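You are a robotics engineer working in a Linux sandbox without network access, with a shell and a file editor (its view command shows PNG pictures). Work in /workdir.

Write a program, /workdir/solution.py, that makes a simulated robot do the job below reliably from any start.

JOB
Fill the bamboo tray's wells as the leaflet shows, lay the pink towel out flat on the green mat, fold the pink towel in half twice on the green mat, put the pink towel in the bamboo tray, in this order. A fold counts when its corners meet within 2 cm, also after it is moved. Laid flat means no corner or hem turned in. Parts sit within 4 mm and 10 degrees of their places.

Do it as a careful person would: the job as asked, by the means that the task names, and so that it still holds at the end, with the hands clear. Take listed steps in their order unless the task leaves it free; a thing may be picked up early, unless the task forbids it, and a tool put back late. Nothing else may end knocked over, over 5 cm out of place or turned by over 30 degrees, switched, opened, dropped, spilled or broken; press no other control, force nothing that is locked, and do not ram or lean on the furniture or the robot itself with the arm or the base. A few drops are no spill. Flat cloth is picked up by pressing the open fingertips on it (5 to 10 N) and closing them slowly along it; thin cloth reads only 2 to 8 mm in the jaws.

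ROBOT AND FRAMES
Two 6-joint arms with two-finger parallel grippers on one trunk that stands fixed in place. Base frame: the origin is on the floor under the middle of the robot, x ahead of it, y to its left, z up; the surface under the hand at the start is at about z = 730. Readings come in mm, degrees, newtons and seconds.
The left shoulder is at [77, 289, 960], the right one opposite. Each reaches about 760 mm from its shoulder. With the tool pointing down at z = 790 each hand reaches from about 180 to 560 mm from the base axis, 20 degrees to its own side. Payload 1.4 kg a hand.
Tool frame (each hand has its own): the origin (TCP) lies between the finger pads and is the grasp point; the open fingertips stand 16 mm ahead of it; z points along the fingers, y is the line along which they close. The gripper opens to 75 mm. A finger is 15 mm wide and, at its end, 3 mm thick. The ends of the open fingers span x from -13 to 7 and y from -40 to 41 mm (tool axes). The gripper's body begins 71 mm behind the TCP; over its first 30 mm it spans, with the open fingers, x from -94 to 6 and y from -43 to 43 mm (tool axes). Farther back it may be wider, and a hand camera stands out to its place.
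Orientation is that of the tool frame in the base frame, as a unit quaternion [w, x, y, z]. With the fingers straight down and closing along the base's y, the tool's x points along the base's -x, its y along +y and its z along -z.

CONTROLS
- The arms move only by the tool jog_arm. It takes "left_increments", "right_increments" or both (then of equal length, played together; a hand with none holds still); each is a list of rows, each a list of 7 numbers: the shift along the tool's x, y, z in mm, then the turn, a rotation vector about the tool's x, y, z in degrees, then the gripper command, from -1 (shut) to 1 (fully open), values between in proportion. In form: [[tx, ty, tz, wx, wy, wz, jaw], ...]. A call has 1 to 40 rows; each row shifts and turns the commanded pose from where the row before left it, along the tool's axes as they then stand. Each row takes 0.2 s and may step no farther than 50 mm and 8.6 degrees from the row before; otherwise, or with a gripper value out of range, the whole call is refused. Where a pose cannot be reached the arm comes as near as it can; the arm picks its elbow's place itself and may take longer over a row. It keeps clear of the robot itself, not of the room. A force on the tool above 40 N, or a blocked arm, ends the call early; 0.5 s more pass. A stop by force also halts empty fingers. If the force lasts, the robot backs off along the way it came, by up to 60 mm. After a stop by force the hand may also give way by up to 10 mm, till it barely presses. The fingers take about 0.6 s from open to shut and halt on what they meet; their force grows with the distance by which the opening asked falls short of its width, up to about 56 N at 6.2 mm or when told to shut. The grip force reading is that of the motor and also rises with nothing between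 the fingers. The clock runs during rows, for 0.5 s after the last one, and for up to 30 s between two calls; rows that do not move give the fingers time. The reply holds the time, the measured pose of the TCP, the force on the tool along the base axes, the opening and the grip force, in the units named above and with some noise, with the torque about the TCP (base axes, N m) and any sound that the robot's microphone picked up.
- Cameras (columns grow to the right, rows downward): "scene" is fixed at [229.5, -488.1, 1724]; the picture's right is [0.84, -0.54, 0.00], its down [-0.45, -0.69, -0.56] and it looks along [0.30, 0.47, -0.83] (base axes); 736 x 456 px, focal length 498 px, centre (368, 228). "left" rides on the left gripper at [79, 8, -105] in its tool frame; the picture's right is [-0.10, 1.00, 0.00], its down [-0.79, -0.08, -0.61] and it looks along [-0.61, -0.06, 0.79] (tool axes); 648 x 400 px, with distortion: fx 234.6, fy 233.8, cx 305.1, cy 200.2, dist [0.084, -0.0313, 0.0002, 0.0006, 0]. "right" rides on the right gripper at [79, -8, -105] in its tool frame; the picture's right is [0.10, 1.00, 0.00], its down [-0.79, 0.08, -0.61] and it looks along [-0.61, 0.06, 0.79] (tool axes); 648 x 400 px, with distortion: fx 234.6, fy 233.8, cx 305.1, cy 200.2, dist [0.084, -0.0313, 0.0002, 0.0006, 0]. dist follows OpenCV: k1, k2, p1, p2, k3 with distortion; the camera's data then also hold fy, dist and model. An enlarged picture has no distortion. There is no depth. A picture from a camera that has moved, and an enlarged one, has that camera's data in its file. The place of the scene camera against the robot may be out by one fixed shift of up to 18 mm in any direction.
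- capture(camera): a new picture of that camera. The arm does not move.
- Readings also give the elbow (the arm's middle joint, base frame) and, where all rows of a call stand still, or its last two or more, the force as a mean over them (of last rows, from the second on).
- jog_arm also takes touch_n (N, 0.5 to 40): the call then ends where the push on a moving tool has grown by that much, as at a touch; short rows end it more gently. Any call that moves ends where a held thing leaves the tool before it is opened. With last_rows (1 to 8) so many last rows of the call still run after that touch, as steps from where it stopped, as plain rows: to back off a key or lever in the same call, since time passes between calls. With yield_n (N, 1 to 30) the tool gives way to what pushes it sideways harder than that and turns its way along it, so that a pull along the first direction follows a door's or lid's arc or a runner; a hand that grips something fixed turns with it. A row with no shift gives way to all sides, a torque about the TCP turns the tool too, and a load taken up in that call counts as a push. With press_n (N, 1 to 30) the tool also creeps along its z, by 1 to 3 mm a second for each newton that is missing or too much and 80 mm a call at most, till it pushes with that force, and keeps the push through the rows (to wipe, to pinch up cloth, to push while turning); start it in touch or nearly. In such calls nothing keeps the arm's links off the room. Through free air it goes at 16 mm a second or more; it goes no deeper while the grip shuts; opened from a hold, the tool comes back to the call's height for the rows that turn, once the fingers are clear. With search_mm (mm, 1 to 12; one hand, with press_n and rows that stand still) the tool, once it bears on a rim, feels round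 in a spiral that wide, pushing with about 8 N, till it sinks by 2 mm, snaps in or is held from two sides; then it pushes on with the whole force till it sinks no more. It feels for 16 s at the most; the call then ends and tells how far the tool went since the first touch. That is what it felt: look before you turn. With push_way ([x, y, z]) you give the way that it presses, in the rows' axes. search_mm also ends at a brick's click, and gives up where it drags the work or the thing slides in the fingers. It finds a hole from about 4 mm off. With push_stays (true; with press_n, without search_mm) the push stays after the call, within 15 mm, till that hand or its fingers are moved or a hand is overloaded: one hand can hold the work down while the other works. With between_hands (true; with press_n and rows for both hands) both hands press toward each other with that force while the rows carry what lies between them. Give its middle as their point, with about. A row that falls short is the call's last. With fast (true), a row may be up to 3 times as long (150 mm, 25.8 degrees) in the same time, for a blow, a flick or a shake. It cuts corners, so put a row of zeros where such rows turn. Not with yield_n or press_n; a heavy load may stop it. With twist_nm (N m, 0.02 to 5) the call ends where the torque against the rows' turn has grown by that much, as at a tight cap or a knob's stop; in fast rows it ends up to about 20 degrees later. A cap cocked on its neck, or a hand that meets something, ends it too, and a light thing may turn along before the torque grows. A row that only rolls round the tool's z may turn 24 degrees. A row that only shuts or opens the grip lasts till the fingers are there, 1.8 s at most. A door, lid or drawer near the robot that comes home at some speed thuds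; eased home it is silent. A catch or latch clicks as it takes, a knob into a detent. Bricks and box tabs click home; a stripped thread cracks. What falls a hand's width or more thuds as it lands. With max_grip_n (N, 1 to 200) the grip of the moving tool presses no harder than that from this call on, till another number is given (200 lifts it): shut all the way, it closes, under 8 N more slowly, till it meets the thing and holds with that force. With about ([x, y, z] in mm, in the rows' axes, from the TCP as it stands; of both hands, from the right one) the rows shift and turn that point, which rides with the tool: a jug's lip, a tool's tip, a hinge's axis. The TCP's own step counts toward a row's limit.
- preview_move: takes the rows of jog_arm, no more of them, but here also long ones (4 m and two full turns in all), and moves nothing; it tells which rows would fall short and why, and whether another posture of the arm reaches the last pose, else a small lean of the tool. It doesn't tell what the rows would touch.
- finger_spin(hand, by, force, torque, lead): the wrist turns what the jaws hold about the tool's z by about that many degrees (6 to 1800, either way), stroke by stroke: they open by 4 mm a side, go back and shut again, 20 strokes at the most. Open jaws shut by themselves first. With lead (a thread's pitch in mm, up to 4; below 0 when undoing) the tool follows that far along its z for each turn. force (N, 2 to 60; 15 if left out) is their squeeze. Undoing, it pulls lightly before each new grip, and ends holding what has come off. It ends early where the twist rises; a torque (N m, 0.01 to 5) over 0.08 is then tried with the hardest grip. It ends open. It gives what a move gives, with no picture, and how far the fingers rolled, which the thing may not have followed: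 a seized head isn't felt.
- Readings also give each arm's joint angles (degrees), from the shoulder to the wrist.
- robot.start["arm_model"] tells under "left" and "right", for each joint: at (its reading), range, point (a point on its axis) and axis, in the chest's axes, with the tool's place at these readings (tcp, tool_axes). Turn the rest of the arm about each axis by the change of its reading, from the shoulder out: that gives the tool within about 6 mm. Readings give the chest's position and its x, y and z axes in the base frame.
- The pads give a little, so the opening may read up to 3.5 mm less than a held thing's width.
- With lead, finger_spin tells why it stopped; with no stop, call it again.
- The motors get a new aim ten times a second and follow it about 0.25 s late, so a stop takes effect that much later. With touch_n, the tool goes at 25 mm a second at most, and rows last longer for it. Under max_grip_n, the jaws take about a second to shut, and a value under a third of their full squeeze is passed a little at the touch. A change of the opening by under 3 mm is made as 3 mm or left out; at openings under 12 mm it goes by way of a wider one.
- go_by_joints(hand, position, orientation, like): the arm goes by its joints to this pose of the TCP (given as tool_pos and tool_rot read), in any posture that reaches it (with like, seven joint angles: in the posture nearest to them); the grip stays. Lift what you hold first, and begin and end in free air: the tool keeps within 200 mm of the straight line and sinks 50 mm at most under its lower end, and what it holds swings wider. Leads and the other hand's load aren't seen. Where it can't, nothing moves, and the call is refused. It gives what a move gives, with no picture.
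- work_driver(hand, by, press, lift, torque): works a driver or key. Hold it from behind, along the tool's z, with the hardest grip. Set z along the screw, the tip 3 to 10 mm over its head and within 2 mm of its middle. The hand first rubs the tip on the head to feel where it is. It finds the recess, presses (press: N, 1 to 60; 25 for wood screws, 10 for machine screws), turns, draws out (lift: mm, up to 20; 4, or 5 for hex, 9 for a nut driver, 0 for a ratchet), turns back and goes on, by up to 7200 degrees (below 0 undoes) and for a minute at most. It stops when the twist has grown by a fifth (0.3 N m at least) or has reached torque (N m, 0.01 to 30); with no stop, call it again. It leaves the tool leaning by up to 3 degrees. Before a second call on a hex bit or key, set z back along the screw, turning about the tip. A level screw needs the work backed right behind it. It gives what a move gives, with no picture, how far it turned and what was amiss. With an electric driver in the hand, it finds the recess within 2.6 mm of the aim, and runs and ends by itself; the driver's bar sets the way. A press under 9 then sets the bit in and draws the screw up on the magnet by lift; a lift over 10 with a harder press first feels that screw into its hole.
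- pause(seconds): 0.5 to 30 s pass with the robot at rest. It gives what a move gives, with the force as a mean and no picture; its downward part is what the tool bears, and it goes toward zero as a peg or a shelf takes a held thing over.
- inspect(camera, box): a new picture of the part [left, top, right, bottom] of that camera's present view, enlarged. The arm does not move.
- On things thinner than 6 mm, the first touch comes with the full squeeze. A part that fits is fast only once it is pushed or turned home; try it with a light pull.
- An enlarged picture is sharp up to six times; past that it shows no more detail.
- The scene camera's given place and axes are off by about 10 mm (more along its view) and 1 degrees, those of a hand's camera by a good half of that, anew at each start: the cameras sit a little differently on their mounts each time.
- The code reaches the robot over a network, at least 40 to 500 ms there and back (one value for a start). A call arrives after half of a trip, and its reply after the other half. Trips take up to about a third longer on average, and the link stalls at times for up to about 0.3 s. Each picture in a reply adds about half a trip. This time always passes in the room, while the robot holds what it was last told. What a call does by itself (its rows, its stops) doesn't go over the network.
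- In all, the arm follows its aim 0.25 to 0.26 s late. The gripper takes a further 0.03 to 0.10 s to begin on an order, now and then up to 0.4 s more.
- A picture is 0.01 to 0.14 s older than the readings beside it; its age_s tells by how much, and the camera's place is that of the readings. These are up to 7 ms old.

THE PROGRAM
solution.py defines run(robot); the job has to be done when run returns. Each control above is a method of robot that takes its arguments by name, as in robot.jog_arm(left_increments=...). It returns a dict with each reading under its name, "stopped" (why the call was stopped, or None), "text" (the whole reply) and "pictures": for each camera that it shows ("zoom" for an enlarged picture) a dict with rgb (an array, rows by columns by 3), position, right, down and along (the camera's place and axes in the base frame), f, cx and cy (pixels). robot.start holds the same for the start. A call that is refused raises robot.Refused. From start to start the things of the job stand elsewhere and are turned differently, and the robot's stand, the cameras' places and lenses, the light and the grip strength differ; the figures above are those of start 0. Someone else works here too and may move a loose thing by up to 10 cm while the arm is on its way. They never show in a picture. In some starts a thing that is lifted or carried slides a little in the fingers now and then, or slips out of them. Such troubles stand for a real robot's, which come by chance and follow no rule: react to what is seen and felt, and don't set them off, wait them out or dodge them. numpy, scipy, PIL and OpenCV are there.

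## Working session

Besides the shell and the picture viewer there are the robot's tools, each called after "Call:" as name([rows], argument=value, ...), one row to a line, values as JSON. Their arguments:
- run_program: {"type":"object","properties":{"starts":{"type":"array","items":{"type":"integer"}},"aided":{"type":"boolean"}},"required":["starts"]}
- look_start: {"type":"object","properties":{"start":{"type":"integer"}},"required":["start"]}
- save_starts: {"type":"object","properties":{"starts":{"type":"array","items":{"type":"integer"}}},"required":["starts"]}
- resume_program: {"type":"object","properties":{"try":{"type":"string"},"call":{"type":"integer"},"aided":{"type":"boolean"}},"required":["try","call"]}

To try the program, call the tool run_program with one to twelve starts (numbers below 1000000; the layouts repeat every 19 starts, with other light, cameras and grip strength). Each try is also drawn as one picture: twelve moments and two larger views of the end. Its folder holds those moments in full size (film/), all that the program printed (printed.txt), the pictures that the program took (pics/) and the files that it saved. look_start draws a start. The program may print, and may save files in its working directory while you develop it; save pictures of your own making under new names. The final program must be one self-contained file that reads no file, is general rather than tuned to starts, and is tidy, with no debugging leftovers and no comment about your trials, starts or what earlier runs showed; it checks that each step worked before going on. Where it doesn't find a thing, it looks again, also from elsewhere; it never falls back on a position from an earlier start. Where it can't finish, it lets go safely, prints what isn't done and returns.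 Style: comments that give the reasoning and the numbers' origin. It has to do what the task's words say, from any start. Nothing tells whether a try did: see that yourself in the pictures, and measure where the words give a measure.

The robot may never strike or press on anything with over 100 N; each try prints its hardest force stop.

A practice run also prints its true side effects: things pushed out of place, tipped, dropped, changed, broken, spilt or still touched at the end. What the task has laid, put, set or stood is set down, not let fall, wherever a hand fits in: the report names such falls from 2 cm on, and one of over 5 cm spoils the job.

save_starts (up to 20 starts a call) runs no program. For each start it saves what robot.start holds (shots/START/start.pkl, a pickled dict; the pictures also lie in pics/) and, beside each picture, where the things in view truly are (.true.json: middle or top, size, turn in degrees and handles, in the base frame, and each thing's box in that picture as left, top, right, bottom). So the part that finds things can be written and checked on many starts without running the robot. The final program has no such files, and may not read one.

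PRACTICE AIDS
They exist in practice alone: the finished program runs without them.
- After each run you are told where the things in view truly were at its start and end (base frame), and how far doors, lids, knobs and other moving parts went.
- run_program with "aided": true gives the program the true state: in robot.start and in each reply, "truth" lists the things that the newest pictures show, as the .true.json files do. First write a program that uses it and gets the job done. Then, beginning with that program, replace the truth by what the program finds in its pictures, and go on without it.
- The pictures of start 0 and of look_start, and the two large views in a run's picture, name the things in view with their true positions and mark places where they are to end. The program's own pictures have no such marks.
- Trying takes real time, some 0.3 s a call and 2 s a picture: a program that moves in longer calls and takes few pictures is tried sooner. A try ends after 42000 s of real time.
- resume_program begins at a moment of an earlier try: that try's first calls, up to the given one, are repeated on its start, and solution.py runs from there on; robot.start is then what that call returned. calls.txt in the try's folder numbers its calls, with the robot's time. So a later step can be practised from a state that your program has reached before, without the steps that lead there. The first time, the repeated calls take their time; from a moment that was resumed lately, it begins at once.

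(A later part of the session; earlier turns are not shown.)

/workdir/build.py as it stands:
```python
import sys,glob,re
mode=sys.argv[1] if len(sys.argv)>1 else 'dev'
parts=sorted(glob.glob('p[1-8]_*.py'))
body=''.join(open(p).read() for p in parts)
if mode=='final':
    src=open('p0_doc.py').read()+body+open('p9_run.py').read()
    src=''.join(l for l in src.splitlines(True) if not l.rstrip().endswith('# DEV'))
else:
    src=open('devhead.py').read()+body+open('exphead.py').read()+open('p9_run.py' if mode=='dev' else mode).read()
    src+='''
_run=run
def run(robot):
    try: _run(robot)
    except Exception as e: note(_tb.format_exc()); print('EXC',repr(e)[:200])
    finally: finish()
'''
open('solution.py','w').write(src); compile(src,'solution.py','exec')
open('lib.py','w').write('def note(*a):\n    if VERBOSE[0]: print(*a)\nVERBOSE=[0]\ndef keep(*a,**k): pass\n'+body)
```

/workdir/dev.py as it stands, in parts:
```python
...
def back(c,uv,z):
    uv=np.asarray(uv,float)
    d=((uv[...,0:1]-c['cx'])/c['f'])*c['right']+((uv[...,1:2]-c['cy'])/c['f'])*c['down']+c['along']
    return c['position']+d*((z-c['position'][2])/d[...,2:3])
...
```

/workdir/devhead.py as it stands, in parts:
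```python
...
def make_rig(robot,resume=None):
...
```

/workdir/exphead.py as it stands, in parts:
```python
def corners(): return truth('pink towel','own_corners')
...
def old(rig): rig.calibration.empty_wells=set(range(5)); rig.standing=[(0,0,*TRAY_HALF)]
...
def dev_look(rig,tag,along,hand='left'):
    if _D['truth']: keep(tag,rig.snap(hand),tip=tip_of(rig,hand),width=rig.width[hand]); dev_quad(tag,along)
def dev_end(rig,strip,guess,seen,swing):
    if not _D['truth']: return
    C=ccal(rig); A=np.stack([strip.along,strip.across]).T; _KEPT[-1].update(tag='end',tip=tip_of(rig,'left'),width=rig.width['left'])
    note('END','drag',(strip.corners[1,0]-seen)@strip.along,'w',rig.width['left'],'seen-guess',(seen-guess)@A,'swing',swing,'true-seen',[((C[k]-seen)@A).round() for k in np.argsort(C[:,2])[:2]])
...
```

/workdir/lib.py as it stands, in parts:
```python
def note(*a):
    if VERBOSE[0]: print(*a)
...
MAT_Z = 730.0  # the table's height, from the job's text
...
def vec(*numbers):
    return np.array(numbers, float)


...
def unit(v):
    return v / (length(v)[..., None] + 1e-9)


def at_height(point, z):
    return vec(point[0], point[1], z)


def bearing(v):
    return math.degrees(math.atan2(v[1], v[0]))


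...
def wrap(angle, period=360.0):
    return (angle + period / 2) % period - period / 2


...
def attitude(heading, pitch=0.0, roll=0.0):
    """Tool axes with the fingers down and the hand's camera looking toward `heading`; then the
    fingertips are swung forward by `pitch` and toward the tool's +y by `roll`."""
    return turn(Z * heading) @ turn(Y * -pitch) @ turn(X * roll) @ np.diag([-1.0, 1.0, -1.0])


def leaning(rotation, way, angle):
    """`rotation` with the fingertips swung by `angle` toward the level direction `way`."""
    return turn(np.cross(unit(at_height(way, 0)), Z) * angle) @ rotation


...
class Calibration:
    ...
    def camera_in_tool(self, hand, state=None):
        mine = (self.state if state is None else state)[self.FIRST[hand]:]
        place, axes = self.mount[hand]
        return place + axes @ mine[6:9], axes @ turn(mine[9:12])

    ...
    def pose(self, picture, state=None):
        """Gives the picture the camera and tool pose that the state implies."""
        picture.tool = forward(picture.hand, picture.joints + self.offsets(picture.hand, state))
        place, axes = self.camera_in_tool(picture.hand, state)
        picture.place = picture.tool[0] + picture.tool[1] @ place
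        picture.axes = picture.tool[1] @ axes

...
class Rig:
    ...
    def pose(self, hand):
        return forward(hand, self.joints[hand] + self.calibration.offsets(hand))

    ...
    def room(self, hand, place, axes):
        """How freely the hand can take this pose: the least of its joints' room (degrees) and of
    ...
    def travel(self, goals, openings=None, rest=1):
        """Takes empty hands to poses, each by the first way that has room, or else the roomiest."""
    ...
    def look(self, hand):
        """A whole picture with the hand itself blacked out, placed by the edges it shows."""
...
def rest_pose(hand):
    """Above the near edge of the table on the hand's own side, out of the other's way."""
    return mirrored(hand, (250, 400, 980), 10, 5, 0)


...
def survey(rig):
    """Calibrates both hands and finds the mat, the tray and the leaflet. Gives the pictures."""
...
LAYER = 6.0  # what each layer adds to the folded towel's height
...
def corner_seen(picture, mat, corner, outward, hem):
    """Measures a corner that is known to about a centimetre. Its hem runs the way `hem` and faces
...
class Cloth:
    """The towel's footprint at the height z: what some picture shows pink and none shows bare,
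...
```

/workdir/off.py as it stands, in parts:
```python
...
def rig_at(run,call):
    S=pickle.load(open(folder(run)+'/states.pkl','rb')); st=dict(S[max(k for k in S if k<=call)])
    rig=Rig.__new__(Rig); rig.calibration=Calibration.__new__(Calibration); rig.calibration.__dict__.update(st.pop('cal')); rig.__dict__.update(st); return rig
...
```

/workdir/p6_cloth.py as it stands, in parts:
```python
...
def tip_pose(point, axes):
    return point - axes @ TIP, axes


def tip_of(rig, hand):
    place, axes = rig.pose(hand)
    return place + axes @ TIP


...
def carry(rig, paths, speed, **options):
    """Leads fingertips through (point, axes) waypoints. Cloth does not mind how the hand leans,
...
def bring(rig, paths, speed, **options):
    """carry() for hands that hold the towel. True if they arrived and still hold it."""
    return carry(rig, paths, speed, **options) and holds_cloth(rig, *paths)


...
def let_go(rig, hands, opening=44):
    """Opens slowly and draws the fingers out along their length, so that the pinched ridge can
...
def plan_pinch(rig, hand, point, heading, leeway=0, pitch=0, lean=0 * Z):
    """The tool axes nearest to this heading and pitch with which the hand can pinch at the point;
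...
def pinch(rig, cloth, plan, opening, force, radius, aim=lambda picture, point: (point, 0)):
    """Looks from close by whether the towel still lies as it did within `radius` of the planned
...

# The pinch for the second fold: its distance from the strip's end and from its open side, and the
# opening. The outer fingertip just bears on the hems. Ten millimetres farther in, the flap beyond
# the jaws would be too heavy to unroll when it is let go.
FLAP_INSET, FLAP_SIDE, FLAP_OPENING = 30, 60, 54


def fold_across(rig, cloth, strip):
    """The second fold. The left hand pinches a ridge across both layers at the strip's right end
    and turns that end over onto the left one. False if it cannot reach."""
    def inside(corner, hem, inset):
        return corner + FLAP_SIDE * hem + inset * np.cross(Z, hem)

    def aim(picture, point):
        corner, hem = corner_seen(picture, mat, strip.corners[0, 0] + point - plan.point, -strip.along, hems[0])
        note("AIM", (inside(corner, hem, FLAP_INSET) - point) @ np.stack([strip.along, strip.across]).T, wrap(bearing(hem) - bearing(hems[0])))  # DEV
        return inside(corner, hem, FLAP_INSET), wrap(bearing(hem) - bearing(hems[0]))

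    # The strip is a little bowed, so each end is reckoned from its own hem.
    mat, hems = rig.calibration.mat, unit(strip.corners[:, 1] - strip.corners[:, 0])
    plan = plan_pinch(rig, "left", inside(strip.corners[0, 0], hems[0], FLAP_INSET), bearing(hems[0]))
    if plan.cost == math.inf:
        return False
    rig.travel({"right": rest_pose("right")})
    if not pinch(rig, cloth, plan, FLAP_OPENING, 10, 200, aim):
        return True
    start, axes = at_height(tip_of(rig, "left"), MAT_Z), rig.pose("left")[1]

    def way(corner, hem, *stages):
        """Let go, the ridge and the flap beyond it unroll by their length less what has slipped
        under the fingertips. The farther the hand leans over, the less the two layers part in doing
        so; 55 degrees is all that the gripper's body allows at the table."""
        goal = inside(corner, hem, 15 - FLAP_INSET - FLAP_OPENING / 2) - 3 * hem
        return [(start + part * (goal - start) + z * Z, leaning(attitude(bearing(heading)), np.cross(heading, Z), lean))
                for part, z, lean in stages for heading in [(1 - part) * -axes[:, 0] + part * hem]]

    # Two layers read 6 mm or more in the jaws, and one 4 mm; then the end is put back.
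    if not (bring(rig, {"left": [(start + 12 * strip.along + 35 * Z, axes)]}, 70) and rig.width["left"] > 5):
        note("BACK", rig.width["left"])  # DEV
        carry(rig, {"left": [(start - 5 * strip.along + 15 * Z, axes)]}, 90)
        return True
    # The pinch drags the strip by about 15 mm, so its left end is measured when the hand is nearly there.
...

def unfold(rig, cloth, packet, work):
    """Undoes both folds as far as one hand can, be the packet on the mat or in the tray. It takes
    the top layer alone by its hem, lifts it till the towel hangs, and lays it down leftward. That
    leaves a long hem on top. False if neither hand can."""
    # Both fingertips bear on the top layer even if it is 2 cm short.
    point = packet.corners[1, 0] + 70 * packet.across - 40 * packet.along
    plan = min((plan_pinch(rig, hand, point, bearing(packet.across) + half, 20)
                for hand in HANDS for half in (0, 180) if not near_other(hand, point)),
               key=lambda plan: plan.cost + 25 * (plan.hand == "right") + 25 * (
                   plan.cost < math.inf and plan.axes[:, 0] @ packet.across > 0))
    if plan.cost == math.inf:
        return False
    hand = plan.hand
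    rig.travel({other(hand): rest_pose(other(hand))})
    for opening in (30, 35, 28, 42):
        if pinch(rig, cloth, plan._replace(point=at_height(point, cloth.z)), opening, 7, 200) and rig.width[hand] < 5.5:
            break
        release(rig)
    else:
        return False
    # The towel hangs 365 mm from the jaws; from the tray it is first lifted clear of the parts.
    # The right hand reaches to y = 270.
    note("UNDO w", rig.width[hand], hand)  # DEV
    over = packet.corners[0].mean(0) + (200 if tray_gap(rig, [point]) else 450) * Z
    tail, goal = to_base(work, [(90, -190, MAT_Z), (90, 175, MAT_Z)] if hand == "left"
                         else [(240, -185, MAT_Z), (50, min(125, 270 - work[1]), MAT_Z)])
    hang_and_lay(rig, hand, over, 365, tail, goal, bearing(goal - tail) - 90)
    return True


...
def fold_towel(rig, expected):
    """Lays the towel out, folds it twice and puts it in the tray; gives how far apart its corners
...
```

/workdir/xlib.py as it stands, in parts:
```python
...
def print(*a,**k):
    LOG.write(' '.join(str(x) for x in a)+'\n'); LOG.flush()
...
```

```bash
cd /workdir && for r in 104 105; do echo $r; grep -h -E " END drag| W [0-9.]+ \[" runs/${r}_*/log.txt | cut -c1-170 | sed 's/array//g' | head -22; done
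```

```text
104
#323 551s END drag 15.0 w 6.7 seen-guess [0. 0.] swing 0.0 true-seen [([-2., 11.]), ([3., 5.])]
#325 555s W 7.0 [ 0.2 -1.   1.6]
#605 1176s END drag 16.2 w 6.7 seen-guess [0. 0.] swing 0.0 true-seen [([ 7., 15.]), ([6., 5.])]
#607 1179s W 6.7 [ 0.2 -1.3  1.2]
#306 483s END drag 17.8 w 6.7 seen-guess [0. 0.] swing 0.0 true-seen [([ 4., 15.]), ([6., 2.])]
#325 519s END drag 17.1 w 8.8 seen-guess [0. 0.] swing 0.0 true-seen [([ 2., 15.]), ([4., 2.])]
#327 523s W 8.8 [-0.8 -1.3  1.6]
#512 892s END drag 17.9 w 7.6 seen-guess [0. 0.] swing 0.0 true-seen [([-2.,  9.]), ([-4.,  4.])]
#533 933s END drag 4.7 w 9.0 seen-guess [0. 0.] swing 0.0 true-seen [([-4., 15.]), ([-13.,   9.])]
#535 937s W 9.0 [ 1.2 -1.5  1. ]
#256 411s END drag 13.3 w 6.0 seen-guess [0. 0.] swing 0.0 true-seen [([-3.,  9.]), ([ 2., -0.])]
#258 416s W 6.0 [ 0.  -2.1 -0.2]
#517 972s END drag 18.1 w 8.8 seen-guess [0. 0.] swing 0.0 true-seen [([ 1., -5.]), ([ 4., 13.])]
#538 1012s END drag 15.2 w 8.8 seen-guess [0. 0.] swing 0.0 true-seen [([ 0., -0.]), ([ 3., 17.])]
#540 1016s W 8.8 [ 1.5 -1.6  0.4]
#337 550s END drag 12.3 w 6.6 seen-guess [0. 0.] swing 0.0 true-seen [([ 2., -6.]), ([-11.,  12.])]
#339 554s W 6.5 [-1.8 -4.1  3.1]
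#663 1218s END drag 13.6 w 6.1 seen-guess [0. 0.] swing 0.0 true-seen [([ 4., 11.]), ([ 1., -5.])]
#665 1223s W 6.1 [ 1.  -2.7  2.5]
#319 540s END drag 15.5 w 6.7 seen-guess [0. 0.] swing 0.0 true-seen [([-3., 10.]), ([3., 5.])]
#321 545s W 6.7 [ 0.2 -2.1  1.5]
#423 743s END drag 14.2 w 6.2 seen-guess [0. 0.] swing 0.0 true-seen [([-6., 14.]), ([-0.,  5.])]
105
#340 591s END drag 12.3 w 6.5 seen-guess [ 6.6 -0.5] swing 1.8 true-seen [([-4., 10.]), ([-3., -1.])]
#341 593s W 6.7 [-1.1  0.4  1.4]
#583 1114s END drag 9.1 w 6.9 seen-guess [9.1 4. ] swing 1.8 true-seen [([-4.,  7.]), ([-3.,  0.])]
#585 1117s W 6.9 [-0.2 -0.7  1. ]
#263 445s END drag 17.6 w 7.1 seen-guess [0.9 3. ] swing 2.0 true-seen [([-0., 11.]), ([-0.,  1.])]
#264 447s W 7.1 [-0.3  0.2 -0.4]
#298 536s END drag 10.4 w 6.5 seen-guess [ 6.5 -4.5] swing 4.9 true-seen [([ 2., 19.]), ([1., 7.])]
#300 540s W 6.8 [-0.8 -1.4  0.9]
#579 1167s END drag 29.7 w 6.2 seen-guess [-10.2  -2.7] swing 7.2 true-seen [([2., 8.]), ([1., 2.])]
#581 1171s W 6.2 [-1.1  0.8  0.5]
#271 405s END drag 14.0 w 6.1 seen-guess [3.2 8. ] swing 3.0 true-seen [([-2.,  7.]), ([ 1., -3.])]
#273 407s W 6.1 [ 0.4 -1.2  0.9]
#786 1460s END drag 19.4 w 7.6 seen-guess [ 0.  -0.2] swing 2.2 true-seen [([-2., 14.]), ([-4.,  1.])]
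#787 1462s W 7.6 [ 0.3 -0.4  0.8]
#846 1572s END drag 17.6 w 6.9 seen-guess [-1.3 -5.2] swing 1.0 true-seen [([-3., 13.]), ([-4.,  3.])]
#847 1574s W 7.0 [ 0.9  0.8 -1.5]
#270 428s END drag 10.9 w 6.0 seen-guess [ 4.  -5.3] swing 2.8 true-seen [([-2., 12.]), ([-0.,  4.])]
#271 430s W 6.0 [-0.3 -0.8 -1.3]
#382 656s END drag 18.0 w 7.5 seen-guess [-0.8 -9.9] swing 0.6 true-seen [([-4., 15.]), ([-7.,  3.])]
#384 659s W 7.5 [ 0.8 -1.3  0.6]
#569 1028s END drag 8.8 w 6.2 seen-guess [5.9 1. ] swing 2.5 true-seen [([-1., 11.]), ([-3.,  4.])]
#571 1031s W 6.2 [ 0.2 -0.2 -0.7]
```

```bash
cd /workdir && python - <<'E'
s=open('p6_cloth.py').read()
a=s.index('# The pinch for the second fold'); b=s.index('def unfold(')
new='''# The pinch for the second fold: its distance from the strip's end and from its open side, and the
# opening. Seven millimetres farther in, the flap beyond the jaws would be too heavy to unroll when
# it is let go; with six less of opening, the lower layer would stay behind.
FLAP_INSET, FLAP_SIDE, FLAP_OPENING = 33, 60, 48


def fold_across(rig, cloth, strip):
    """The second fold. The left hand pinches a ridge across both layers at the strip's right end
    and turns that end over onto the left one. False if it cannot reach."""
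    def inside(corner, hem, inset):
        return corner + FLAP_SIDE * hem + inset * np.cross(Z, hem)

    def aim(picture, point):
        corner, hem = corner_seen(picture, mat, strip.corners[0, 0] + point - plan.point, -strip.along, hems[0])
        note("AIM", (inside(corner, hem, FLAP_INSET) - point) @ np.stack([strip.along, strip.across]).T, wrap(bearing(hem) - bearing(hems[0])))  # DEV
        return inside(corner, hem, FLAP_INSET), wrap(bearing(hem) - bearing(hems[0]))

    # The strip is a little bowed, so each end is reckoned from its own hem.
    mat, hems = rig.calibration.mat, unit(strip.corners[:, 1] - strip.corners[:, 0])
    plan = plan_pinch(rig, "left", inside(strip.corners[0, 0], hems[0], FLAP_INSET), bearing(hems[0]))
    if plan.cost == math.inf:
        return False
    rig.travel({"right": rest_pose("right")})
    if not pinch(rig, cloth, plan, FLAP_OPENING, 10, 200, aim):
        return True
    start, axes = at_height(tip_of(rig, "left"), MAT_Z), rig.pose("left")[1]

    def way(corner, hem, *stages):
        """Let go, the ridge and the flap beyond it unroll: by 55 mm if 369 mm of the strip lie between
        the jaws and its left end, and by the more, the less there is. The farther the hand leans
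        over, the less the two layers part; 55 degrees is all that the gripper's body allows."""
        spare = np.clip(369 - (corner - start) @ strip.along, -10, 15)
        goal = inside(corner, hem, -55 - 0.7 * spare) - (3.5 + 0.25 * spare) * hem
        note("SPARE", spare)  # DEV
        return [(start + part * (goal - start) + z * Z,
                 leaning(attitude(bearing(heading), pitch), np.cross(heading, Z), lean))
                for part, z, pitch, lean in stages for heading in [(1 - part) * -axes[:, 0] + part * hem]]

    # Two layers read 6 mm or more in the jaws, and one 4 mm; then the end is put back.
    if not (bring(rig, {"left": [(start + 12 * strip.along + 35 * Z, axes)]}, 70) and rig.width["left"] > 5):
        note("BACK", rig.width["left"])  # DEV
        carry(rig, {"left": [(start - 5 * strip.along + 15 * Z, axes)]}, 90)
        return True
    # The pinch drags the strip by 10 to 25 mm, so its left end is measured again half way, with the
    # camera tipped back toward it. Once the flap lies on the strip, a pull would move the whole packet.
    corner = strip.corners[1, 0] + start - plan.point - 15 * strip.along
    if bring(rig, {"left": way(corner, hems[1], (0.2, 88, 0, 0), (0.58, 108, -12, 0))}, 100, rest=2):
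        guess = corner  # DEV
        corner, hem = corner_seen(rig.look("left"), mat, corner, strip.along, hems[1])
        dev_end(rig, strip, guess, corner, wrap(bearing(hem) - bearing(hems[1])))  # DEV
        if bring(rig, {"left": way(corner, hem, (0.75, 82, 0, 50), (0.9, 52, 0, 55), (0.99, 36, 0, 55))}, 100, rest=1):
            dev_look(rig, "low", strip.along)  # DEV
            if bring(rig, {"left": way(corner, hem, (1, 23, 0, 55))}, 40, rest=1):
                let_go(rig, ["left"])
                dev_look(rig, "unrolled", strip.along)  # DEV
    return True


'''
s=s[:a]+new+s[b:]
open('p6_cloth.py','w').write(s)
E
cat > exp_fold.py <<'E'
MOST_MOVES=17
_ca=corners_apart
def corners_apart(rig,packet,floor):
    a=_ca(rig,packet,floor); return 30 if floor>MAT_Z+1 else a
_un=unfold
def run(robot):
    rig=make_rig(robot); pictures=survey(rig); heap=Cloth(pictures,rig.calibration.mat,MAT_Z+LAYER); old(rig)
    global see_towel,unfold
    n=[0]; st=see_towel
    def see(*a):
        n[0]+=1; return st(*a)
    def un(*a):
        if n[0]>MOST_MOVES-5: raise SystemError('enough')
        return _un(*a)
    see_towel=see; unfold=un
    try: fold_towel(rig,heap.outline[::15])
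    except (Trouble,SystemError) as e: note('END',e)
E
python build.py exp_fold.py; cat off.py
cat > t98.py <<'E'
import pickle,kv,cv2,numpy as np
from off import *
# is the left end in view from the mid-flip pose?
rig=rig_at('106_start100',60); mount,ma=rig.calibration.camera_in_tool('left')
for pitch in(0,-8,-12,-16):
  for part,z in((0.58,108),):
    tips=vec(370,-30+part*315,730+z); place,axes=tip_pose(tips,attitude(0,pitch)); eye=place+axes@mount
    for P in(vec(310,340,735),vec(290,340,735),vec(290,360,735),vec(390,360,735)):
        l=(P-eye)@axes@ma; xy=l[:2]/l[2]; r2=xy@xy; print(pitch,P,(xy*(1+.084*r2-.0313*r2*r2)*234+(305,200)).round(),end=' | ')
    print(round(rig.room('left',place,axes)))
E
python t98.py
```

```text
"""offline rig and cloth from a run"""
import pickle,numpy as np,lib
from lib import *
from kv import kept,folder
def rig_at(run,call):
    S=pickle.load(open(folder(run)+'/states.pkl','rb')); st=dict(S[max(k for k in S if k<=call)])
    rig=Rig.__new__(Rig); rig.calibration=Calibration.__new__(Calibration); rig.calibration.__dict__.update(st.pop('cal')); rig.__dict__.update(st); return rig
def cloth_of(p):
    c=Cloth.__new__(Cloth); c.outline=p.outline; c.area=p.area; c.z=p.outline[0,2]; c.mat=p.state[Calibration.MAT].copy(); return c
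def cloth_at(run,call): return cloth_of([p for p in kept(run) if p.tag=='cloth' and p.n<=call][-1])
lib.BITE=[32,(44,54),42]
0 [310. 340. 735.] [561.  15.] | 0 [290. 340. 735.] [573. -19.] | 0 [290. 360. 735.] [599. -20.] | 0 [390. 360. 735.] [537. 119.] | 30
-8 [310. 340. 735.] [544.  37.] | -8 [290. 340. 735.] [553.   6.] | -8 [290. 360. 735.] [579.   4.] | -8 [390. 360. 735.] [533. 135.] | 20
-12 [310. 340. 735.] [536.  48.] | -12 [290. 340. 735.] [544.  19.] | -12 [290. 360. 735.] [570.  16.] | -12 [390. 360. 735.] [532. 143.] | 15
-16 [310. 340. 735.] [530.  59.] | -16 [290. 340. 735.] [536.  31.] | -16 [290. 360. 735.] [561.  28.] | -16 [390. 360. 735.] [531. 151.] | 10
```

Call:
run_program(starts=[124,126,129,131,133,136,137,138,139,140,141,142], aided=true)

```text
start 124: the program ran to its end; ended at 375 s after 196 calls; force stops 0; side effects: none; picture: runs/108_start124/film.png
truly, at the start (base frame, mm): base coat bottle middle [385.0, -305.0, 772.0], turned -90.0 degrees; colour coat bottle middle [320.0, -255.0, 772.0], turned -90.0 degrees; gloss coat bottle middle [255.0, -205.0, 772.0], turned -90.0 degrees; nail oil bottle middle [390.0, -205.0, 772.0], turned -90.0 degrees; sanding block middle [250.0, -303.0, 772.0], turned -90.0 degrees; pink towel middle [464.0, 267.0, 753.0], its own corners [[515.0, 359.0, 733.0], [412.0, 275.0, 733.0], [356.0, 193.0, 733.0], [628.0, 304.0, 733.0]], 31% lying open; green mat top [460.0, 65.0, 730.0], turned 90.0 degrees; bamboo tray top [323.0, -255.0, 735.0], turned -90.0 degrees; bamboo tray middle [350.0, -255.0, 743.0], turned -90.0 degrees; leaflet middle [680.0, 59.0, 863.0], turned -105.0 degrees
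truly, at the end (base frame, mm): base coat bottle middle [388.0, -310.0, 772.0], turned -93.0 degrees; gloss coat bottle middle [255.0, -205.0, 772.0], turned -90.0 degrees; nail oil bottle middle [435.0, -194.0, 758.0], turned -80.0 degrees; sanding block middle [313.0, -311.0, 747.0], turned -106.0 degrees; pink towel middle [321.0, -255.0, 760.0], its own corners [[394.0, -182.0, 741.0], [415.0, -179.0, 777.0], [399.0, -181.0, 772.0], [398.0, -192.0, 738.0]], 22% lying open; green mat top [460.0, 65.0, 730.0], turned 90.0 degrees; bamboo tray top [324.0, -255.0, 735.0], turned -90.0 degrees; bamboo tray middle [350.0, -255.0, 743.0], turned -90.0 degrees; swatch stick middle [424.0, -468.0, 748.0], turned 89.0 degrees; swatch stick middle [458.0, -468.0, 748.0], turned 90.0 degrees; swatch stick middle [491.0, -468.0, 748.0], turned 91.0 degrees; swatch stick middle [529.0, -468.0, 748.0], turned 89.0 degrees; stick rest middle [510.0, -470.0, 737.0], turned -90.0 degrees; swatch stick middle [563.0, -468.0, 748.0], turned 90.0 degrees; swatch stick middle [596.0, -468.0, 748.0], turned 91.0 degrees
A move was broken off (no hand can reach a corner of the towel); the next look shows what has come of it.
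A move was broken off (no hand can reach a corner of the towel); the next look shows what has come of it.
A move was broken off (no hand can reach a corner of the towel); the next look shows what has come of it.
A move was broken off (no hand can reach a corner of the towel); the next look shows what has come of it.
A move was broken off (no hand can reach a corner of the towel); the next look shows what has come of it.
A move was broken off (no hand can reach a corner of the towel); the next look shows what has come of it.

start 126: the program ran to its end; ended at 751 s after 364 calls; force stops 1, the hardest at 43 N; side effects: none; picture: runs/108_start126/film.png
truly, at the start (base frame, mm): base coat bottle middle [448.0, -383.0, 772.0], turned -88.0 degrees; colour coat bottle middle [381.0, -336.0, 772.0], turned -88.0 degrees; gloss coat bottle middle [314.0, -289.0, 772.0], turned -88.0 degrees; nail oil bottle middle [449.0, -283.0, 772.0], turned -88.0 degrees; sanding block middle [313.0, -387.0, 772.0], turned -88.0 degrees; pink towel middle [432.0, 149.0, 752.0], its own corners [[501.0, 236.0, 733.0], [386.0, 165.0, 733.0], [324.0, 108.0, 734.0], [585.0, 154.0, 733.0]], 28% lying open; green mat top [510.0, -35.0, 730.0], turned 90.0 degrees; bamboo tray top [385.0, -336.0, 735.0], turned -88.0 degrees; bamboo tray middle [411.0, -335.0, 743.0], turned -88.0 degrees; swatch stick middle [474.0, -568.0, 748.0], turned 89.0 degrees; swatch stick middle [508.0, -568.0, 748.0], turned 90.0 degrees; swatch stick middle [541.0, -568.0, 748.0], turned 91.0 degrees; swatch stick middle [579.0, -568.0, 748.0], turned 89.0 degrees; stick rest middle [560.0, -570.0, 737.0], turned -90.0 degrees
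truly, at the end (base frame, mm): base coat bottle middle [449.0, -384.0, 772.0], turned -88.0 degrees; colour coat bottle middle [457.0, -334.0, 749.0], turned -44.0 degrees; gloss coat bottle middle [279.0, -255.0, 756.0], turned -120.0 degrees; nail oil bottle middle [449.0, -283.0, 772.0], turned -88.0 degrees; sanding block middle [373.0, -385.0, 747.0], turned -100.0 degrees; pink towel middle [345.0, -180.0, 749.0], its own corners [[355.0, -63.0, 733.0], [401.0, -95.0, 733.0], [392.0, -77.0, 733.0], [386.0, -65.0, 733.0]], 27% lying open; green mat top [510.0, -35.0, 730.0], turned 90.0 degrees; bamboo tray top [385.0, -336.0, 735.0], turned -88.0 degrees; bamboo tray middle [411.0, -335.0, 743.0], turned -88.0 degrees; swatch stick middle [474.0, -568.0, 748.0], turned 89.0 degrees

start 129: the program ran to its end; ended at 751 s after 356 calls; force stops 0; side effects: none; picture: runs/108_start129/film.png
truly, at the start (base frame, mm): base coat bottle middle [435.0, -405.0, 772.0], turned -90.0 degrees; colour coat bottle middle [370.0, -355.0, 772.0], turned -90.0 degrees; gloss coat bottle middle [305.0, -305.0, 772.0], turned -90.0 degrees; nail oil bottle middle [440.0, -305.0, 772.0], turned -90.0 degrees; sanding block middle [300.0, -403.0, 772.0], turned -90.0 degrees; pink towel middle [484.0, 207.0, 755.0], its own corners [[554.0, 289.0, 733.0], [438.0, 221.0, 733.0], [368.0, 155.0, 733.0], [628.0, 228.0, 733.0]], 26% lying open; green mat top [510.0, -35.0, 730.0], turned 90.0 degrees; bamboo tray top [373.0, -355.0, 735.0], turned -90.0 degrees; swatch stick middle [474.0, -568.0, 748.0], turned 89.0 degrees; bamboo tray middle [400.0, -355.0, 743.0], turned -90.0 degrees; swatch stick middle [508.0, -568.0, 748.0], turned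 90.0 degrees; swatch stick middle [541.0, -568.0, 748.0], turned 91.0 degrees; stick rest middle [560.0, -570.0, 737.0], turned -90.0 degrees; swatch stick middle [579.0, -568.0, 748.0], turned 89.0 degrees
truly, at the end (base frame, mm): base coat bottle middle [435.0, -405.0, 772.0], turned -90.0 degrees; colour coat bottle middle [370.0, -355.0, 772.0], turned -90.0 degrees; gloss coat bottle middle [305.0, -305.0, 772.0], turned -90.0 degrees; nail oil bottle middle [440.0, -305.0, 772.0], turned -90.0 degrees; sanding block middle [300.0, -403.0, 772.0], turned -90.0 degrees; pink towel middle [348.0, 244.0, 743.0], its own corners [[295.0, 338.0, 752.0], [293.0, 346.0, 733.0], [284.0, 346.0, 738.0], [294.0, 358.0, 746.0]], 26% lying open; green mat top [510.0, -35.0, 730.0], turned 90.0 degrees; bamboo tray top [373.0, -355.0, 735.0], turned -90.0 degrees; bamboo tray middle [400.0, -355.0, 743.0], turned -90.0 degrees; swatch stick middle [474.0, -568.0, 748.0], turned 89.0 degrees; swatch stick middle [508.0, -568.0, 748.0], turned 90.0 degrees; swatch stick middle [541.0, -568.0, 748.0], turned 91.0 degrees; stick rest middle [560.0, -570.0, 737.0], turned -90.0 degrees; swatch stick middle [579.0, -568.0, 748.0], turned 89.0 degrees

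start 131: the program ran to its end; ended at 413 s after 206 calls; force stops 0; side effects: none; picture: runs/108_start131/film.png
truly, at the start (base frame, mm): base coat bottle middle [485.0, -355.0, 772.0], turned -90.0 degrees; colour coat bottle middle [420.0, -305.0, 772.0], turned -90.0 degrees; gloss coat bottle middle [355.0, -255.0, 772.0], turned -90.0 degrees; nail oil bottle middle [490.0, -255.0, 772.0], turned -90.0 degrees; sanding block middle [350.0, -353.0, 772.0], turned -90.0 degrees; pink towel middle [507.0, 227.0, 752.0], its own corners [[587.0, 304.0, 733.0], [468.0, 242.0, 732.0], [396.0, 168.0, 733.0], [655.0, 241.0, 733.0]], 28% lying open; green mat top [560.0, 15.0, 730.0], turned 90.0 degrees; bamboo tray top [423.0, -305.0, 735.0], turned -90.0 degrees; bamboo tray middle [450.0, -305.0, 743.0], turned -90.0 degrees; swatch stick middle [524.0, -518.0, 748.0], turned 89.0 degrees; swatch stick middle [558.0, -518.0, 748.0], turned 90.0 degrees; leaflet middle [786.0, -125.0, 863.0], turned -97.0 degrees; swatch stick middle [591.0, -518.0, 748.0], turned 91.0 degrees
truly, at the end (base frame, mm): base coat bottle middle [485.0, -355.0, 772.0], turned -90.0 degrees; colour coat bottle middle [496.0, -321.0, 750.0], turned -78.0 degrees; gloss coat bottle middle [355.0, -255.0, 772.0], turned -90.0 degrees; nail oil bottle middle [536.0, -247.0, 758.0], turned -84.0 degrees; pink towel middle [408.0, -312.0, 761.0], its own corners [[499.0, -242.0, 738.0], [497.0, -237.0, 742.0], [490.0, -235.0, 756.0], [502.0, -257.0, 738.0]], 22% lying open; green mat top [560.0, 15.0, 730.0], turned 90.0 degrees; bamboo tray top [424.0, -305.0, 735.0], turned -90.0 degrees; bamboo tray middle [450.0, -305.0, 743.0], turned -90.0 degrees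; swatch stick middle [524.0, -518.0, 748.0], turned 89.0 degrees; swatch stick middle [558.0, -518.0, 748.0], turned 90.0 degrees; swatch stick middle [591.0, -518.0, 748.0], turned 91.0 degrees; stick rest middle [610.0, -520.0, 737.0], turned -90.0 degrees; swatch stick middle [629.0, -518.0, 748.0], turned 89.0 degrees
A move was broken off (no hand can reach a corner of the towel); the next look shows what has come of it.
A move was broken off (no hand can reach a corner of the towel); the next look shows what has come of it.
A move was broken off (no hand can reach a corner of the towel); the next look shows what has come of it.
A move was broken off (no hand can reach a corner of the towel); the next look shows what has come of it.
A move was broken off (no hand can reach a corner of the towel); the next look shows what has come of it.

start 133: the program ran to its end; ended at 732 s after 346 calls; force stops 0; side effects: none; picture: runs/108_start133/film.png
truly, at the start (base frame, mm): base coat bottle middle [485.0, -305.0, 772.0], turned -90.0 degrees; colour coat bottle middle [420.0, -255.0, 772.0], turned -90.0 degrees; gloss coat bottle middle [355.0, -205.0, 772.0], turned -90.0 degrees; nail oil bottle middle [490.0, -205.0, 772.0], turned -90.0 degrees; sanding block middle [350.0, -303.0, 772.0], turned -90.0 degrees; pink towel middle [453.0, 241.0, 753.0], its own corners [[498.0, 336.0, 733.0], [398.0, 247.0, 733.0], [350.0, 171.0, 733.0], [616.0, 284.0, 733.0]], 30% lying open; green mat top [560.0, 65.0, 730.0], turned 90.0 degrees; bamboo tray top [424.0, -255.0, 735.0], turned -90.0 degrees; swatch stick middle [524.0, -468.0, 748.0], turned 89.0 degrees; swatch stick middle [558.0, -468.0, 748.0], turned 90.0 degrees;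 bamboo tray middle [450.0, -255.0, 743.0], turned -90.0 degrees; swatch stick middle [592.0, -468.0, 748.0], turned 91.0 degrees
truly, at the end (base frame, mm): base coat bottle middle [485.0, -305.0, 772.0], turned -90.0 degrees; colour coat bottle middle [491.0, -267.0, 751.0], turned -90.0 degrees; gloss coat bottle middle [355.0, -205.0, 772.0], turned -90.0 degrees; nail oil bottle middle [490.0, -205.0, 772.0], turned -90.0 degrees; sanding block middle [398.0, -320.0, 747.0], turned -108.0 degrees; pink towel middle [401.0, -249.0, 763.0], its own corners [[478.0, -174.0, 794.0], [472.0, -190.0, 741.0], [484.0, -185.0, 761.0], [489.0, -181.0, 775.0]], 19% lying open; green mat top [560.0, 65.0, 730.0], turned 90.0 degrees; bamboo tray top [424.0, -255.0, 735.0], turned -90.0 degrees; bamboo tray middle [450.0, -255.0, 743.0], turned -90.0 degrees; swatch stick middle [524.0, -468.0, 748.0], turned 89.0 degrees; swatch stick middle [558.0, -468.0, 748.0], turned 90.0 degrees; swatch stick middle [592.0, -468.0, 748.0], turned 91.0 degrees; swatch stick middle [629.0, -468.0, 748.0], turned 89.0 degrees; stick rest middle [610.0, -470.0, 737.0], turned -90.0 degrees; swatch stick middle [663.0, -468.0, 748.0], turned 90.0 degrees; swatch stick middle [697.0, -468.0, 748.0], turned 91.0 degrees

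start 136: the program ran to its end; ended at 1052 s after 513 calls; force stops 0; side effects: none; picture: runs/108_start136/film.png
truly, at the start (base frame, mm): base coat bottle middle [485.0, -405.0, 772.0], turned -90.0 degrees; colour coat bottle middle [420.0, -355.0, 772.0], turned -90.0 degrees; gloss coat bottle middle [355.0, -305.0, 772.0], turned -90.0 degrees; nail oil bottle middle [490.0, -305.0, 772.0], turned -90.0 degrees; sanding block middle [350.0, -403.0, 772.0], turned -90.0 degrees; pink towel middle [564.0, 188.0, 754.0], its own corners [[634.0, 271.0, 733.0], [517.0, 205.0, 734.0], [454.0, 159.0, 733.0], [714.0, 190.0, 733.0]], 27% lying open; green mat top [560.0, -35.0, 730.0], turned 90.0 degrees; bamboo tray top [423.0, -355.0, 735.0], turned -90.0 degrees; swatch stick middle [524.0, -568.0, 748.0], turned 89.0 degrees; bamboo tray middle [450.0, -355.0, 743.0], turned -90.0 degrees; swatch stick middle [558.0, -568.0, 748.0], turned 90.0 degrees
truly, at the end (base frame, mm): base coat bottle middle [485.0, -405.0, 772.0], turned -90.0 degrees; colour coat bottle middle [420.0, -355.0, 772.0], turned -90.0 degrees; gloss coat bottle middle [355.0, -305.0, 772.0], turned -90.0 degrees; nail oil bottle middle [490.0, -305.0, 772.0], turned -90.0 degrees; sanding block middle [350.0, -403.0, 772.0], turned -90.0 degrees; pink towel middle [469.0, 167.0, 737.0], its own corners [[516.0, 371.0, 733.0], [378.0, 90.0, 739.0], [590.0, -36.0, 734.0], [291.0, 237.0, 741.0]], 60% lying open; green mat top [560.0, -35.0, 730.0], turned 90.0 degrees; bamboo tray top [423.0, -355.0, 735.0], turned -90.0 degrees; leaflet middle [797.0, -68.0, 863.0], turned -89.0 degrees; bamboo tray middle [450.0, -355.0, 743.0], turned -90.0 degrees

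start 137: the program ran to its end; ended at 855 s after 435 calls; force stops 0; side effects: none; picture: runs/108_start137/film.png
truly, at the start (base frame, mm): base coat bottle middle [378.0, -283.0, 772.0], turned -175.0 degrees; colour coat bottle middle [422.0, -214.0, 772.0], turned -175.0 degrees; gloss coat bottle middle [466.0, -145.0, 772.0], turned -175.0 degrees; nail oil bottle middle [478.0, -279.0, 772.0], turned -175.0 degrees; sanding block middle [368.0, -149.0, 772.0], turned -175.0 degrees; pink towel middle [493.0, 240.0, 751.0], its own corners [[572.0, 317.0, 733.0], [453.0, 256.0, 732.0], [382.0, 179.0, 733.0], [642.0, 247.0, 733.0]], 29% lying open; green mat top [510.0, 15.0, 730.0], turned 90.0 degrees; bamboo tray top [423.0, -218.0, 735.0], turned -175.0 degrees; bamboo tray middle [425.0, -244.0, 743.0], turned -175.0 degrees; swatch stick middle [474.0, -518.0, 748.0], turned 89.0 degrees; swatch stick middle [508.0, -518.0, 748.0], turned 90.0 degrees; swatch stick middle [541.0, -518.0, 748.0], turned 91.0 degrees; leaflet middle [724.0, 47.0, 863.0], turned -103.0 degrees; swatch stick middle [579.0, -518.0, 748.0], turned 89.0 degrees
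truly, at the end (base frame, mm): base coat bottle middle [378.0, -283.0, 772.0], turned -175.0 degrees; colour coat bottle middle [422.0, -214.0, 772.0], turned -175.0 degrees; gloss coat bottle middle [466.0, -145.0, 772.0], turned -175.0 degrees; nail oil bottle middle [478.0, -279.0, 772.0], turned -175.0 degrees; sanding block middle [368.0, -149.0, 772.0], turned -175.0 degrees; pink towel middle [352.0, 269.0, 742.0], its own corners [[290.0, 366.0, 739.0], [290.0, 379.0, 741.0], [289.0, 357.0, 751.0], [297.0, 372.0, 735.0]], 27% lying open; green mat top [510.0, 15.0, 730.0], turned 90.0 degrees; bamboo tray top [423.0, -218.0, 735.0], turned -175.0 degrees; bamboo tray middle [425.0, -244.0, 743.0], turned -175.0 degrees; swatch stick middle [474.0, -518.0, 748.0], turned 89.0 degrees; swatch stick middle [508.0, -518.0, 748.0], turned 90.0 degrees; swatch stick middle [541.0, -518.0, 748.0], turned 91.0 degrees; stick rest middle [560.0, -520.0, 737.0], turned -90.0 degrees; swatch stick middle [579.0, -518.0, 748.0], turned 89.0 degrees; swatch stick middle [613.0, -518.0, 748.0], turned 90.0 degrees

start 138: the program ran to its end; ended at 863 s after 402 calls; force stops 0; side effects: none; picture: runs/108_start138/film.png
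truly, at the start (base frame, mm): base coat bottle middle [461.0, -335.0, 772.0], turned -175.0 degrees; colour coat bottle middle [506.0, -266.0, 772.0], turned -175.0 degrees; gloss coat bottle middle [550.0, -197.0, 772.0], turned -175.0 degrees; nail oil bottle middle [561.0, -332.0, 772.0], turned -175.0 degrees; sanding block middle [452.0, -200.0, 772.0], turned -175.0 degrees; pink towel middle [548.0, 156.0, 753.0], its own corners [[587.0, 258.0, 733.0], [492.0, 160.0, 733.0], [445.0, 90.0, 733.0], [692.0, 205.0, 734.0]], 28% lying open; green mat top [560.0, -35.0, 730.0], turned 90.0 degrees; bamboo tray top [506.0, -270.0, 735.0], turned -175.0 degrees; swatch stick middle [524.0, -568.0, 748.0], turned 89.0 degrees; bamboo tray middle [508.0, -296.0, 743.0], turned -175.0 degrees; swatch stick middle [558.0, -568.0, 748.0], turned 90.0 degrees; swatch stick middle [591.0, -568.0, 748.0], turned 91.0 degrees
truly, at the end (base frame, mm): base coat bottle middle [458.0, -337.0, 772.0], turned -176.0 degrees; colour coat bottle middle [483.0, -325.0, 751.0], turned -171.0 degrees; gloss coat bottle middle [550.0, -197.0, 772.0], turned -175.0 degrees; nail oil bottle middle [574.0, -376.0, 758.0], turned -167.0 degrees; sanding block middle [433.0, -267.0, 747.0], turned -159.0 degrees; pink towel middle [369.0, 235.0, 742.0], its own corners [[305.0, 335.0, 738.0], [316.0, 347.0, 751.0], [317.0, 325.0, 752.0], [312.0, 339.0, 734.0]], 27% lying open; green mat top [560.0, -35.0, 730.0], turned 90.0 degrees; bamboo tray top [506.0, -270.0, 735.0], turned -175.0 degrees; bamboo tray middle [508.0, -296.0, 743.0], turned -175.0 degrees; swatch stick middle [524.0, -568.0, 748.0], turned 89.0 degrees; swatch stick middle [558.0, -568.0, 748.0], turned 90.0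 degrees; swatch stick middle [591.0, -568.0, 748.0], turned 91.0 degrees

start 139: the program ran to its end; ended at 846 s after 395 calls; force stops 1, the hardest at 48 N; side effects: none; picture: runs/108_start139/film.png
truly, at the start (base frame, mm): base coat bottle middle [535.0, -405.0, 772.0], turned -90.0 degrees; colour coat bottle middle [470.0, -355.0, 772.0], turned -90.0 degrees; gloss coat bottle middle [405.0, -305.0, 772.0], turned -90.0 degrees; nail oil bottle middle [540.0, -305.0, 772.0], turned -90.0 degrees; sanding block middle [400.0, -403.0, 772.0], turned -90.0 degrees; pink towel middle [584.0, 148.0, 753.0], its own corners [[656.0, 228.0, 733.0], [539.0, 167.0, 733.0], [471.0, 119.0, 733.0], [735.0, 155.0, 733.0]], 28% lying open; green mat top [610.0, -35.0, 730.0], turned 90.0 degrees; bamboo tray top [474.0, -355.0, 735.0], turned -90.0 degrees; bamboo tray middle [500.0, -355.0, 743.0], turned -90.0 degrees; swatch stick middle [574.0, -568.0, 748.0], turned 89.0 degrees; swatch stick middle [608.0, -568.0, 748.0], turned 90.0 degrees
truly, at the end (base frame, mm): base coat bottle middle [535.0, -405.0, 772.0], turned -90.0 degrees; colour coat bottle middle [524.0, -331.0, 750.0], turned -79.0 degrees; gloss coat bottle middle [384.0, -267.0, 757.0], turned -157.0 degrees; nail oil bottle middle [540.0, -302.0, 772.0], turned -90.0 degrees; sanding block middle [464.0, -403.0, 747.0], turned -95.0 degrees; pink towel middle [463.0, -348.0, 766.0], its own corners [[542.0, -293.0, 827.0], [556.0, -336.0, 753.0], [543.0, -322.0, 776.0], [534.0, -311.0, 775.0]], 22% lying open; green mat top [610.0, -35.0, 730.0], turned 90.0 degrees; bamboo tray top [474.0, -355.0, 735.0], turned -90.0 degrees; bamboo tray middle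 [500.0, -355.0, 743.0], turned -90.0 degrees; swatch stick middle [642.0, -568.0, 748.0], turned 91.0 degrees; swatch stick middle [608.0, -568.0, 748.0], turned 90.0 degrees; swatch stick middle [679.0, -568.0, 748.0], turned 89.0 degrees; swatch stick middle [574.0, -568.0, 748.0], turned 89.0 degrees; swatch stick middle [713.0, -568.0, 748.0], turned 90.0 degrees; stick rest middle [660.0, -570.0, 737.0], turned -90.0 degrees; swatch stick middle [747.0, -568.0, 748.0], turned 91.0 degrees

start 140: the program ran to its end; ended at 572 s after 289 calls; force stops 0; side effects: none; picture: runs/108_start140/film.png
truly, at the start (base frame, mm): base coat bottle middle [501.0, -246.0, 772.0], turned -76.0 degrees; colour coat bottle middle [426.0, -213.0, 772.0], turned -76.0 degrees; gloss coat bottle middle [351.0, -181.0, 772.0], turned -76.0 degrees; nail oil bottle middle [481.0, -147.0, 772.0], turned -76.0 degrees; sanding block middle [370.0, -277.0, 772.0], turned -76.0 degrees; pink towel middle [501.0, 300.0, 754.0], its own corners [[580.0, 366.0, 733.0], [452.0, 322.0, 733.0], [381.0, 274.0, 733.0], [647.0, 277.0, 737.0]], 26% lying open; green mat top [560.0, 65.0, 730.0], turned 90.0 degrees; bamboo tray top [429.0, -212.0, 735.0], turned -76.0 degrees; swatch stick middle [524.0, -468.0, 748.0], turned 89.0 degrees; swatch stick middle [558.0, -468.0, 748.0], turned 90.0 degrees; swatch stick middle [592.0, -468.0, 748.0], turned 91.0 degrees; bamboo tray middle [455.0, -206.0, 743.0], turned -76.0 degrees; stick rest middle [610.0, -470.0, 737.0], turned -90.0 degrees; swatch stick middle [629.0, -468.0, 748.0], turned 89.0 degrees; fan stand middle [575.0, -685.0, 762.0], turned -90.0 degrees; swatch stick middle [663.0, -468.0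, 748.0], turned 90.0 degrees
truly, at the end (base frame, mm): base coat bottle middle [501.0, -246.0, 772.0], turned -76.0 degrees; colour coat bottle middle [506.0, -198.0, 750.0], turned -79.0 degrees; gloss coat bottle middle [351.0, -181.0, 772.0], turned -76.0 degrees; nail oil bottle middle [528.0, -145.0, 758.0], turned -84.0 degrees; pink towel middle [412.0, -221.0, 762.0], its own corners [[474.0, -129.0, 761.0], [492.0, -148.0, 738.0], [482.0, -134.0, 738.0], [486.0, -129.0, 740.0]], 22% lying open; green mat top [560.0, 65.0, 730.0], turned 90.0 degrees; bamboo tray top [429.0, -212.0, 735.0], turned -76.0 degrees; bamboo tray middle [455.0, -206.0, 743.0], turned -76.0 degrees; swatch stick middle [524.0, -468.0, 748.0], turned 89.0 degrees; swatch stick middle [558.0, -468.0, 748.0], turned 90.0 degrees; swatch stick middle [592.0, -468.0, 748.0], turned 91.0 degrees; swatch stick middle [629.0, -468.0, 748.0], turned 89.0 degrees; stick rest middle [610.0, -470.0, 737.0], turned -90.0 degrees; swatch stick middle [663.0, -468.0, 748.0], turned 90.0 degrees
A move was broken off (no hand can reach a corner of the towel); the next look shows what has come of it.
A move was broken off (no hand can reach a corner of the towel); the next look shows what has come of it.

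start 141: the program ran to its end; ended at 1320 s after 534 calls; force stops 0; side effects: none; picture: runs/108_start141/film.png
truly, at the start (base frame, mm): base coat bottle middle [435.0, -128.0, 772.0], turned 161.0 degrees; colour coat bottle middle [504.0, -83.0, 772.0], turned 161.0 degrees; gloss coat bottle middle [572.0, -37.0, 772.0], turned 161.0 degrees; nail oil bottle middle [528.0, -165.0, 772.0], turned 161.0 degrees; sanding block middle [481.0, -1.0, 772.0], turned 161.0 degrees; pink towel middle [535.0, 327.0, 752.0], its own corners [[610.0, 407.0, 733.0], [486.0, 353.0, 734.0], [418.0, 314.0, 733.0], [691.0, 312.0, 734.0]], 29% lying open; green mat top [560.0, 115.0, 730.0], turned 90.0 degrees; bamboo tray top [503.0, -86.0, 735.0], turned 161.0 degrees; swatch stick middle [524.0, -418.0, 748.0], turned 89.0 degrees; swatch stick middle [558.0, -418.0, 748.0], turned 90.0 degrees; swatch stick middle [591.0, -418.0, 748.0], turned 91.0 degrees; stick rest middle [610.0, -420.0, 737.0], turned -90.0 degrees; swatch stick middle [629.0, -418.0, 748.0], turned 89.0 degrees; bamboo tray middle [494.0, -111.0, 743.0], turned 161.0 degrees; fan stand middle [575.0, -635.0, 762.0], turned -90.0 degrees; swatch stick middle [663.0, -418.0, 748.0], turned 90.0 degrees
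truly, at the end (base frame, mm): base coat bottle middle [435.0, -128.0, 772.0], turned 161.0 degrees; colour coat bottle middle [504.0, -83.0, 772.0], turned 161.0 degrees; gloss coat bottle middle [572.0, -37.0, 772.0], turned 161.0 degrees; nail oil bottle middle [528.0, -165.0, 772.0], turned 161.0 degrees; sanding block middle [481.0, -1.0, 772.0], turned 161.0 degrees; pink towel middle [321.0, 238.0, 741.0], its own corners [[329.0, 242.0, 738.0], [318.0, 398.0, 733.0], [403.0, 407.0, 733.0], [358.0, 28.0, 734.0]], 42% lying open; green mat top [560.0, 115.0, 730.0], turned 90.0 degrees; bamboo tray top [503.0, -86.0, 735.0], turned 161.0 degrees; bamboo tray middle [494.0, -111.0, 743.0], turned 161.0 degrees; swatch stick middle [524.0, -418.0, 748.0], turned 89.0 degrees; swatch stick middle [558.0, -418.0, 748.0], turned 90.0 degrees; swatch stick middle [591.0, -418.0, 748.0], turned 91.0 degrees; stick rest middle [610.0, -420.0, 737.0], turned -90.0 degrees; swatch stick middle [629.0, -418.0, 748.0], turned 89.0 degrees

start 142: the program ran to its end; ended at 707 s after 328 calls; force stops 0; side effects: none; picture: runs/108_start142/film.png
truly, at the start (base frame, mm): base coat bottle middle [435.0, -355.0, 772.0], turned -90.0 degrees; colour coat bottle middle [370.0, -305.0, 772.0], turned -90.0 degrees; gloss coat bottle middle [305.0, -255.0, 772.0], turned -90.0 degrees; nail oil bottle middle [440.0, -255.0, 772.0], turned -90.0 degrees; sanding block middle [300.0, -353.0, 772.0], turned -90.0 degrees; pink towel middle [430.0, 200.0, 755.0], its own corners [[479.0, 296.0, 733.0], [383.0, 202.0, 733.0], [327.0, 128.0, 733.0], [563.0, 257.0, 733.0]], 27% lying open; green mat top [510.0, 15.0, 730.0], turned 90.0 degrees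; bamboo tray top [374.0, -305.0, 735.0], turned -90.0 degrees; bamboo tray middle [400.0, -305.0, 743.0], turned -90.0 degrees
truly, at the end (base frame, mm): base coat bottle middle [435.0, -355.0, 772.0], turned -90.0 degrees; colour coat bottle middle [435.0, -311.0, 751.0], turned -84.0 degrees; gloss coat bottle middle [305.0, -255.0, 772.0], turned -90.0 degrees; nail oil bottle middle [440.0, -255.0, 772.0], turned -90.0 degrees; sanding block middle [351.0, -356.0, 747.0], turned -95.0 degrees; pink towel middle [356.0, -309.0, 764.0], its own corners [[413.0, -220.0, 790.0], [423.0, -249.0, 766.0], [423.0, -239.0, 780.0], [420.0, -229.0, 793.0]], 22% lying open; green mat top [510.0, 15.0, 730.0], turned 90.0 degrees; bamboo tray top [374.0, -305.0, 735.0], turned -90.0 degrees; bamboo tray middle [400.0, -305.0, 743.0], turned -90.0 degrees; leaflet middle [716.0, -114.0, 863.0], turned -92.0 degrees; swatch stick middle [474.0, -518.0, 748.0], turned 89.0 degrees; swatch stick middle [508.0, -518.0, 748.0], turned 90.0 degrees; swatch stick middle [542.0, -518.0, 748.0], turned 91.0 degrees; swatch stick middle [579.0, -518.0, 748.0], turned 89.0 degrees; swatch stick middle [613.0, -518.0, 748.0], turned 90.0 degrees; stick rest middle [560.0, -520.0, 737.0], turned -90.0 degrees
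```

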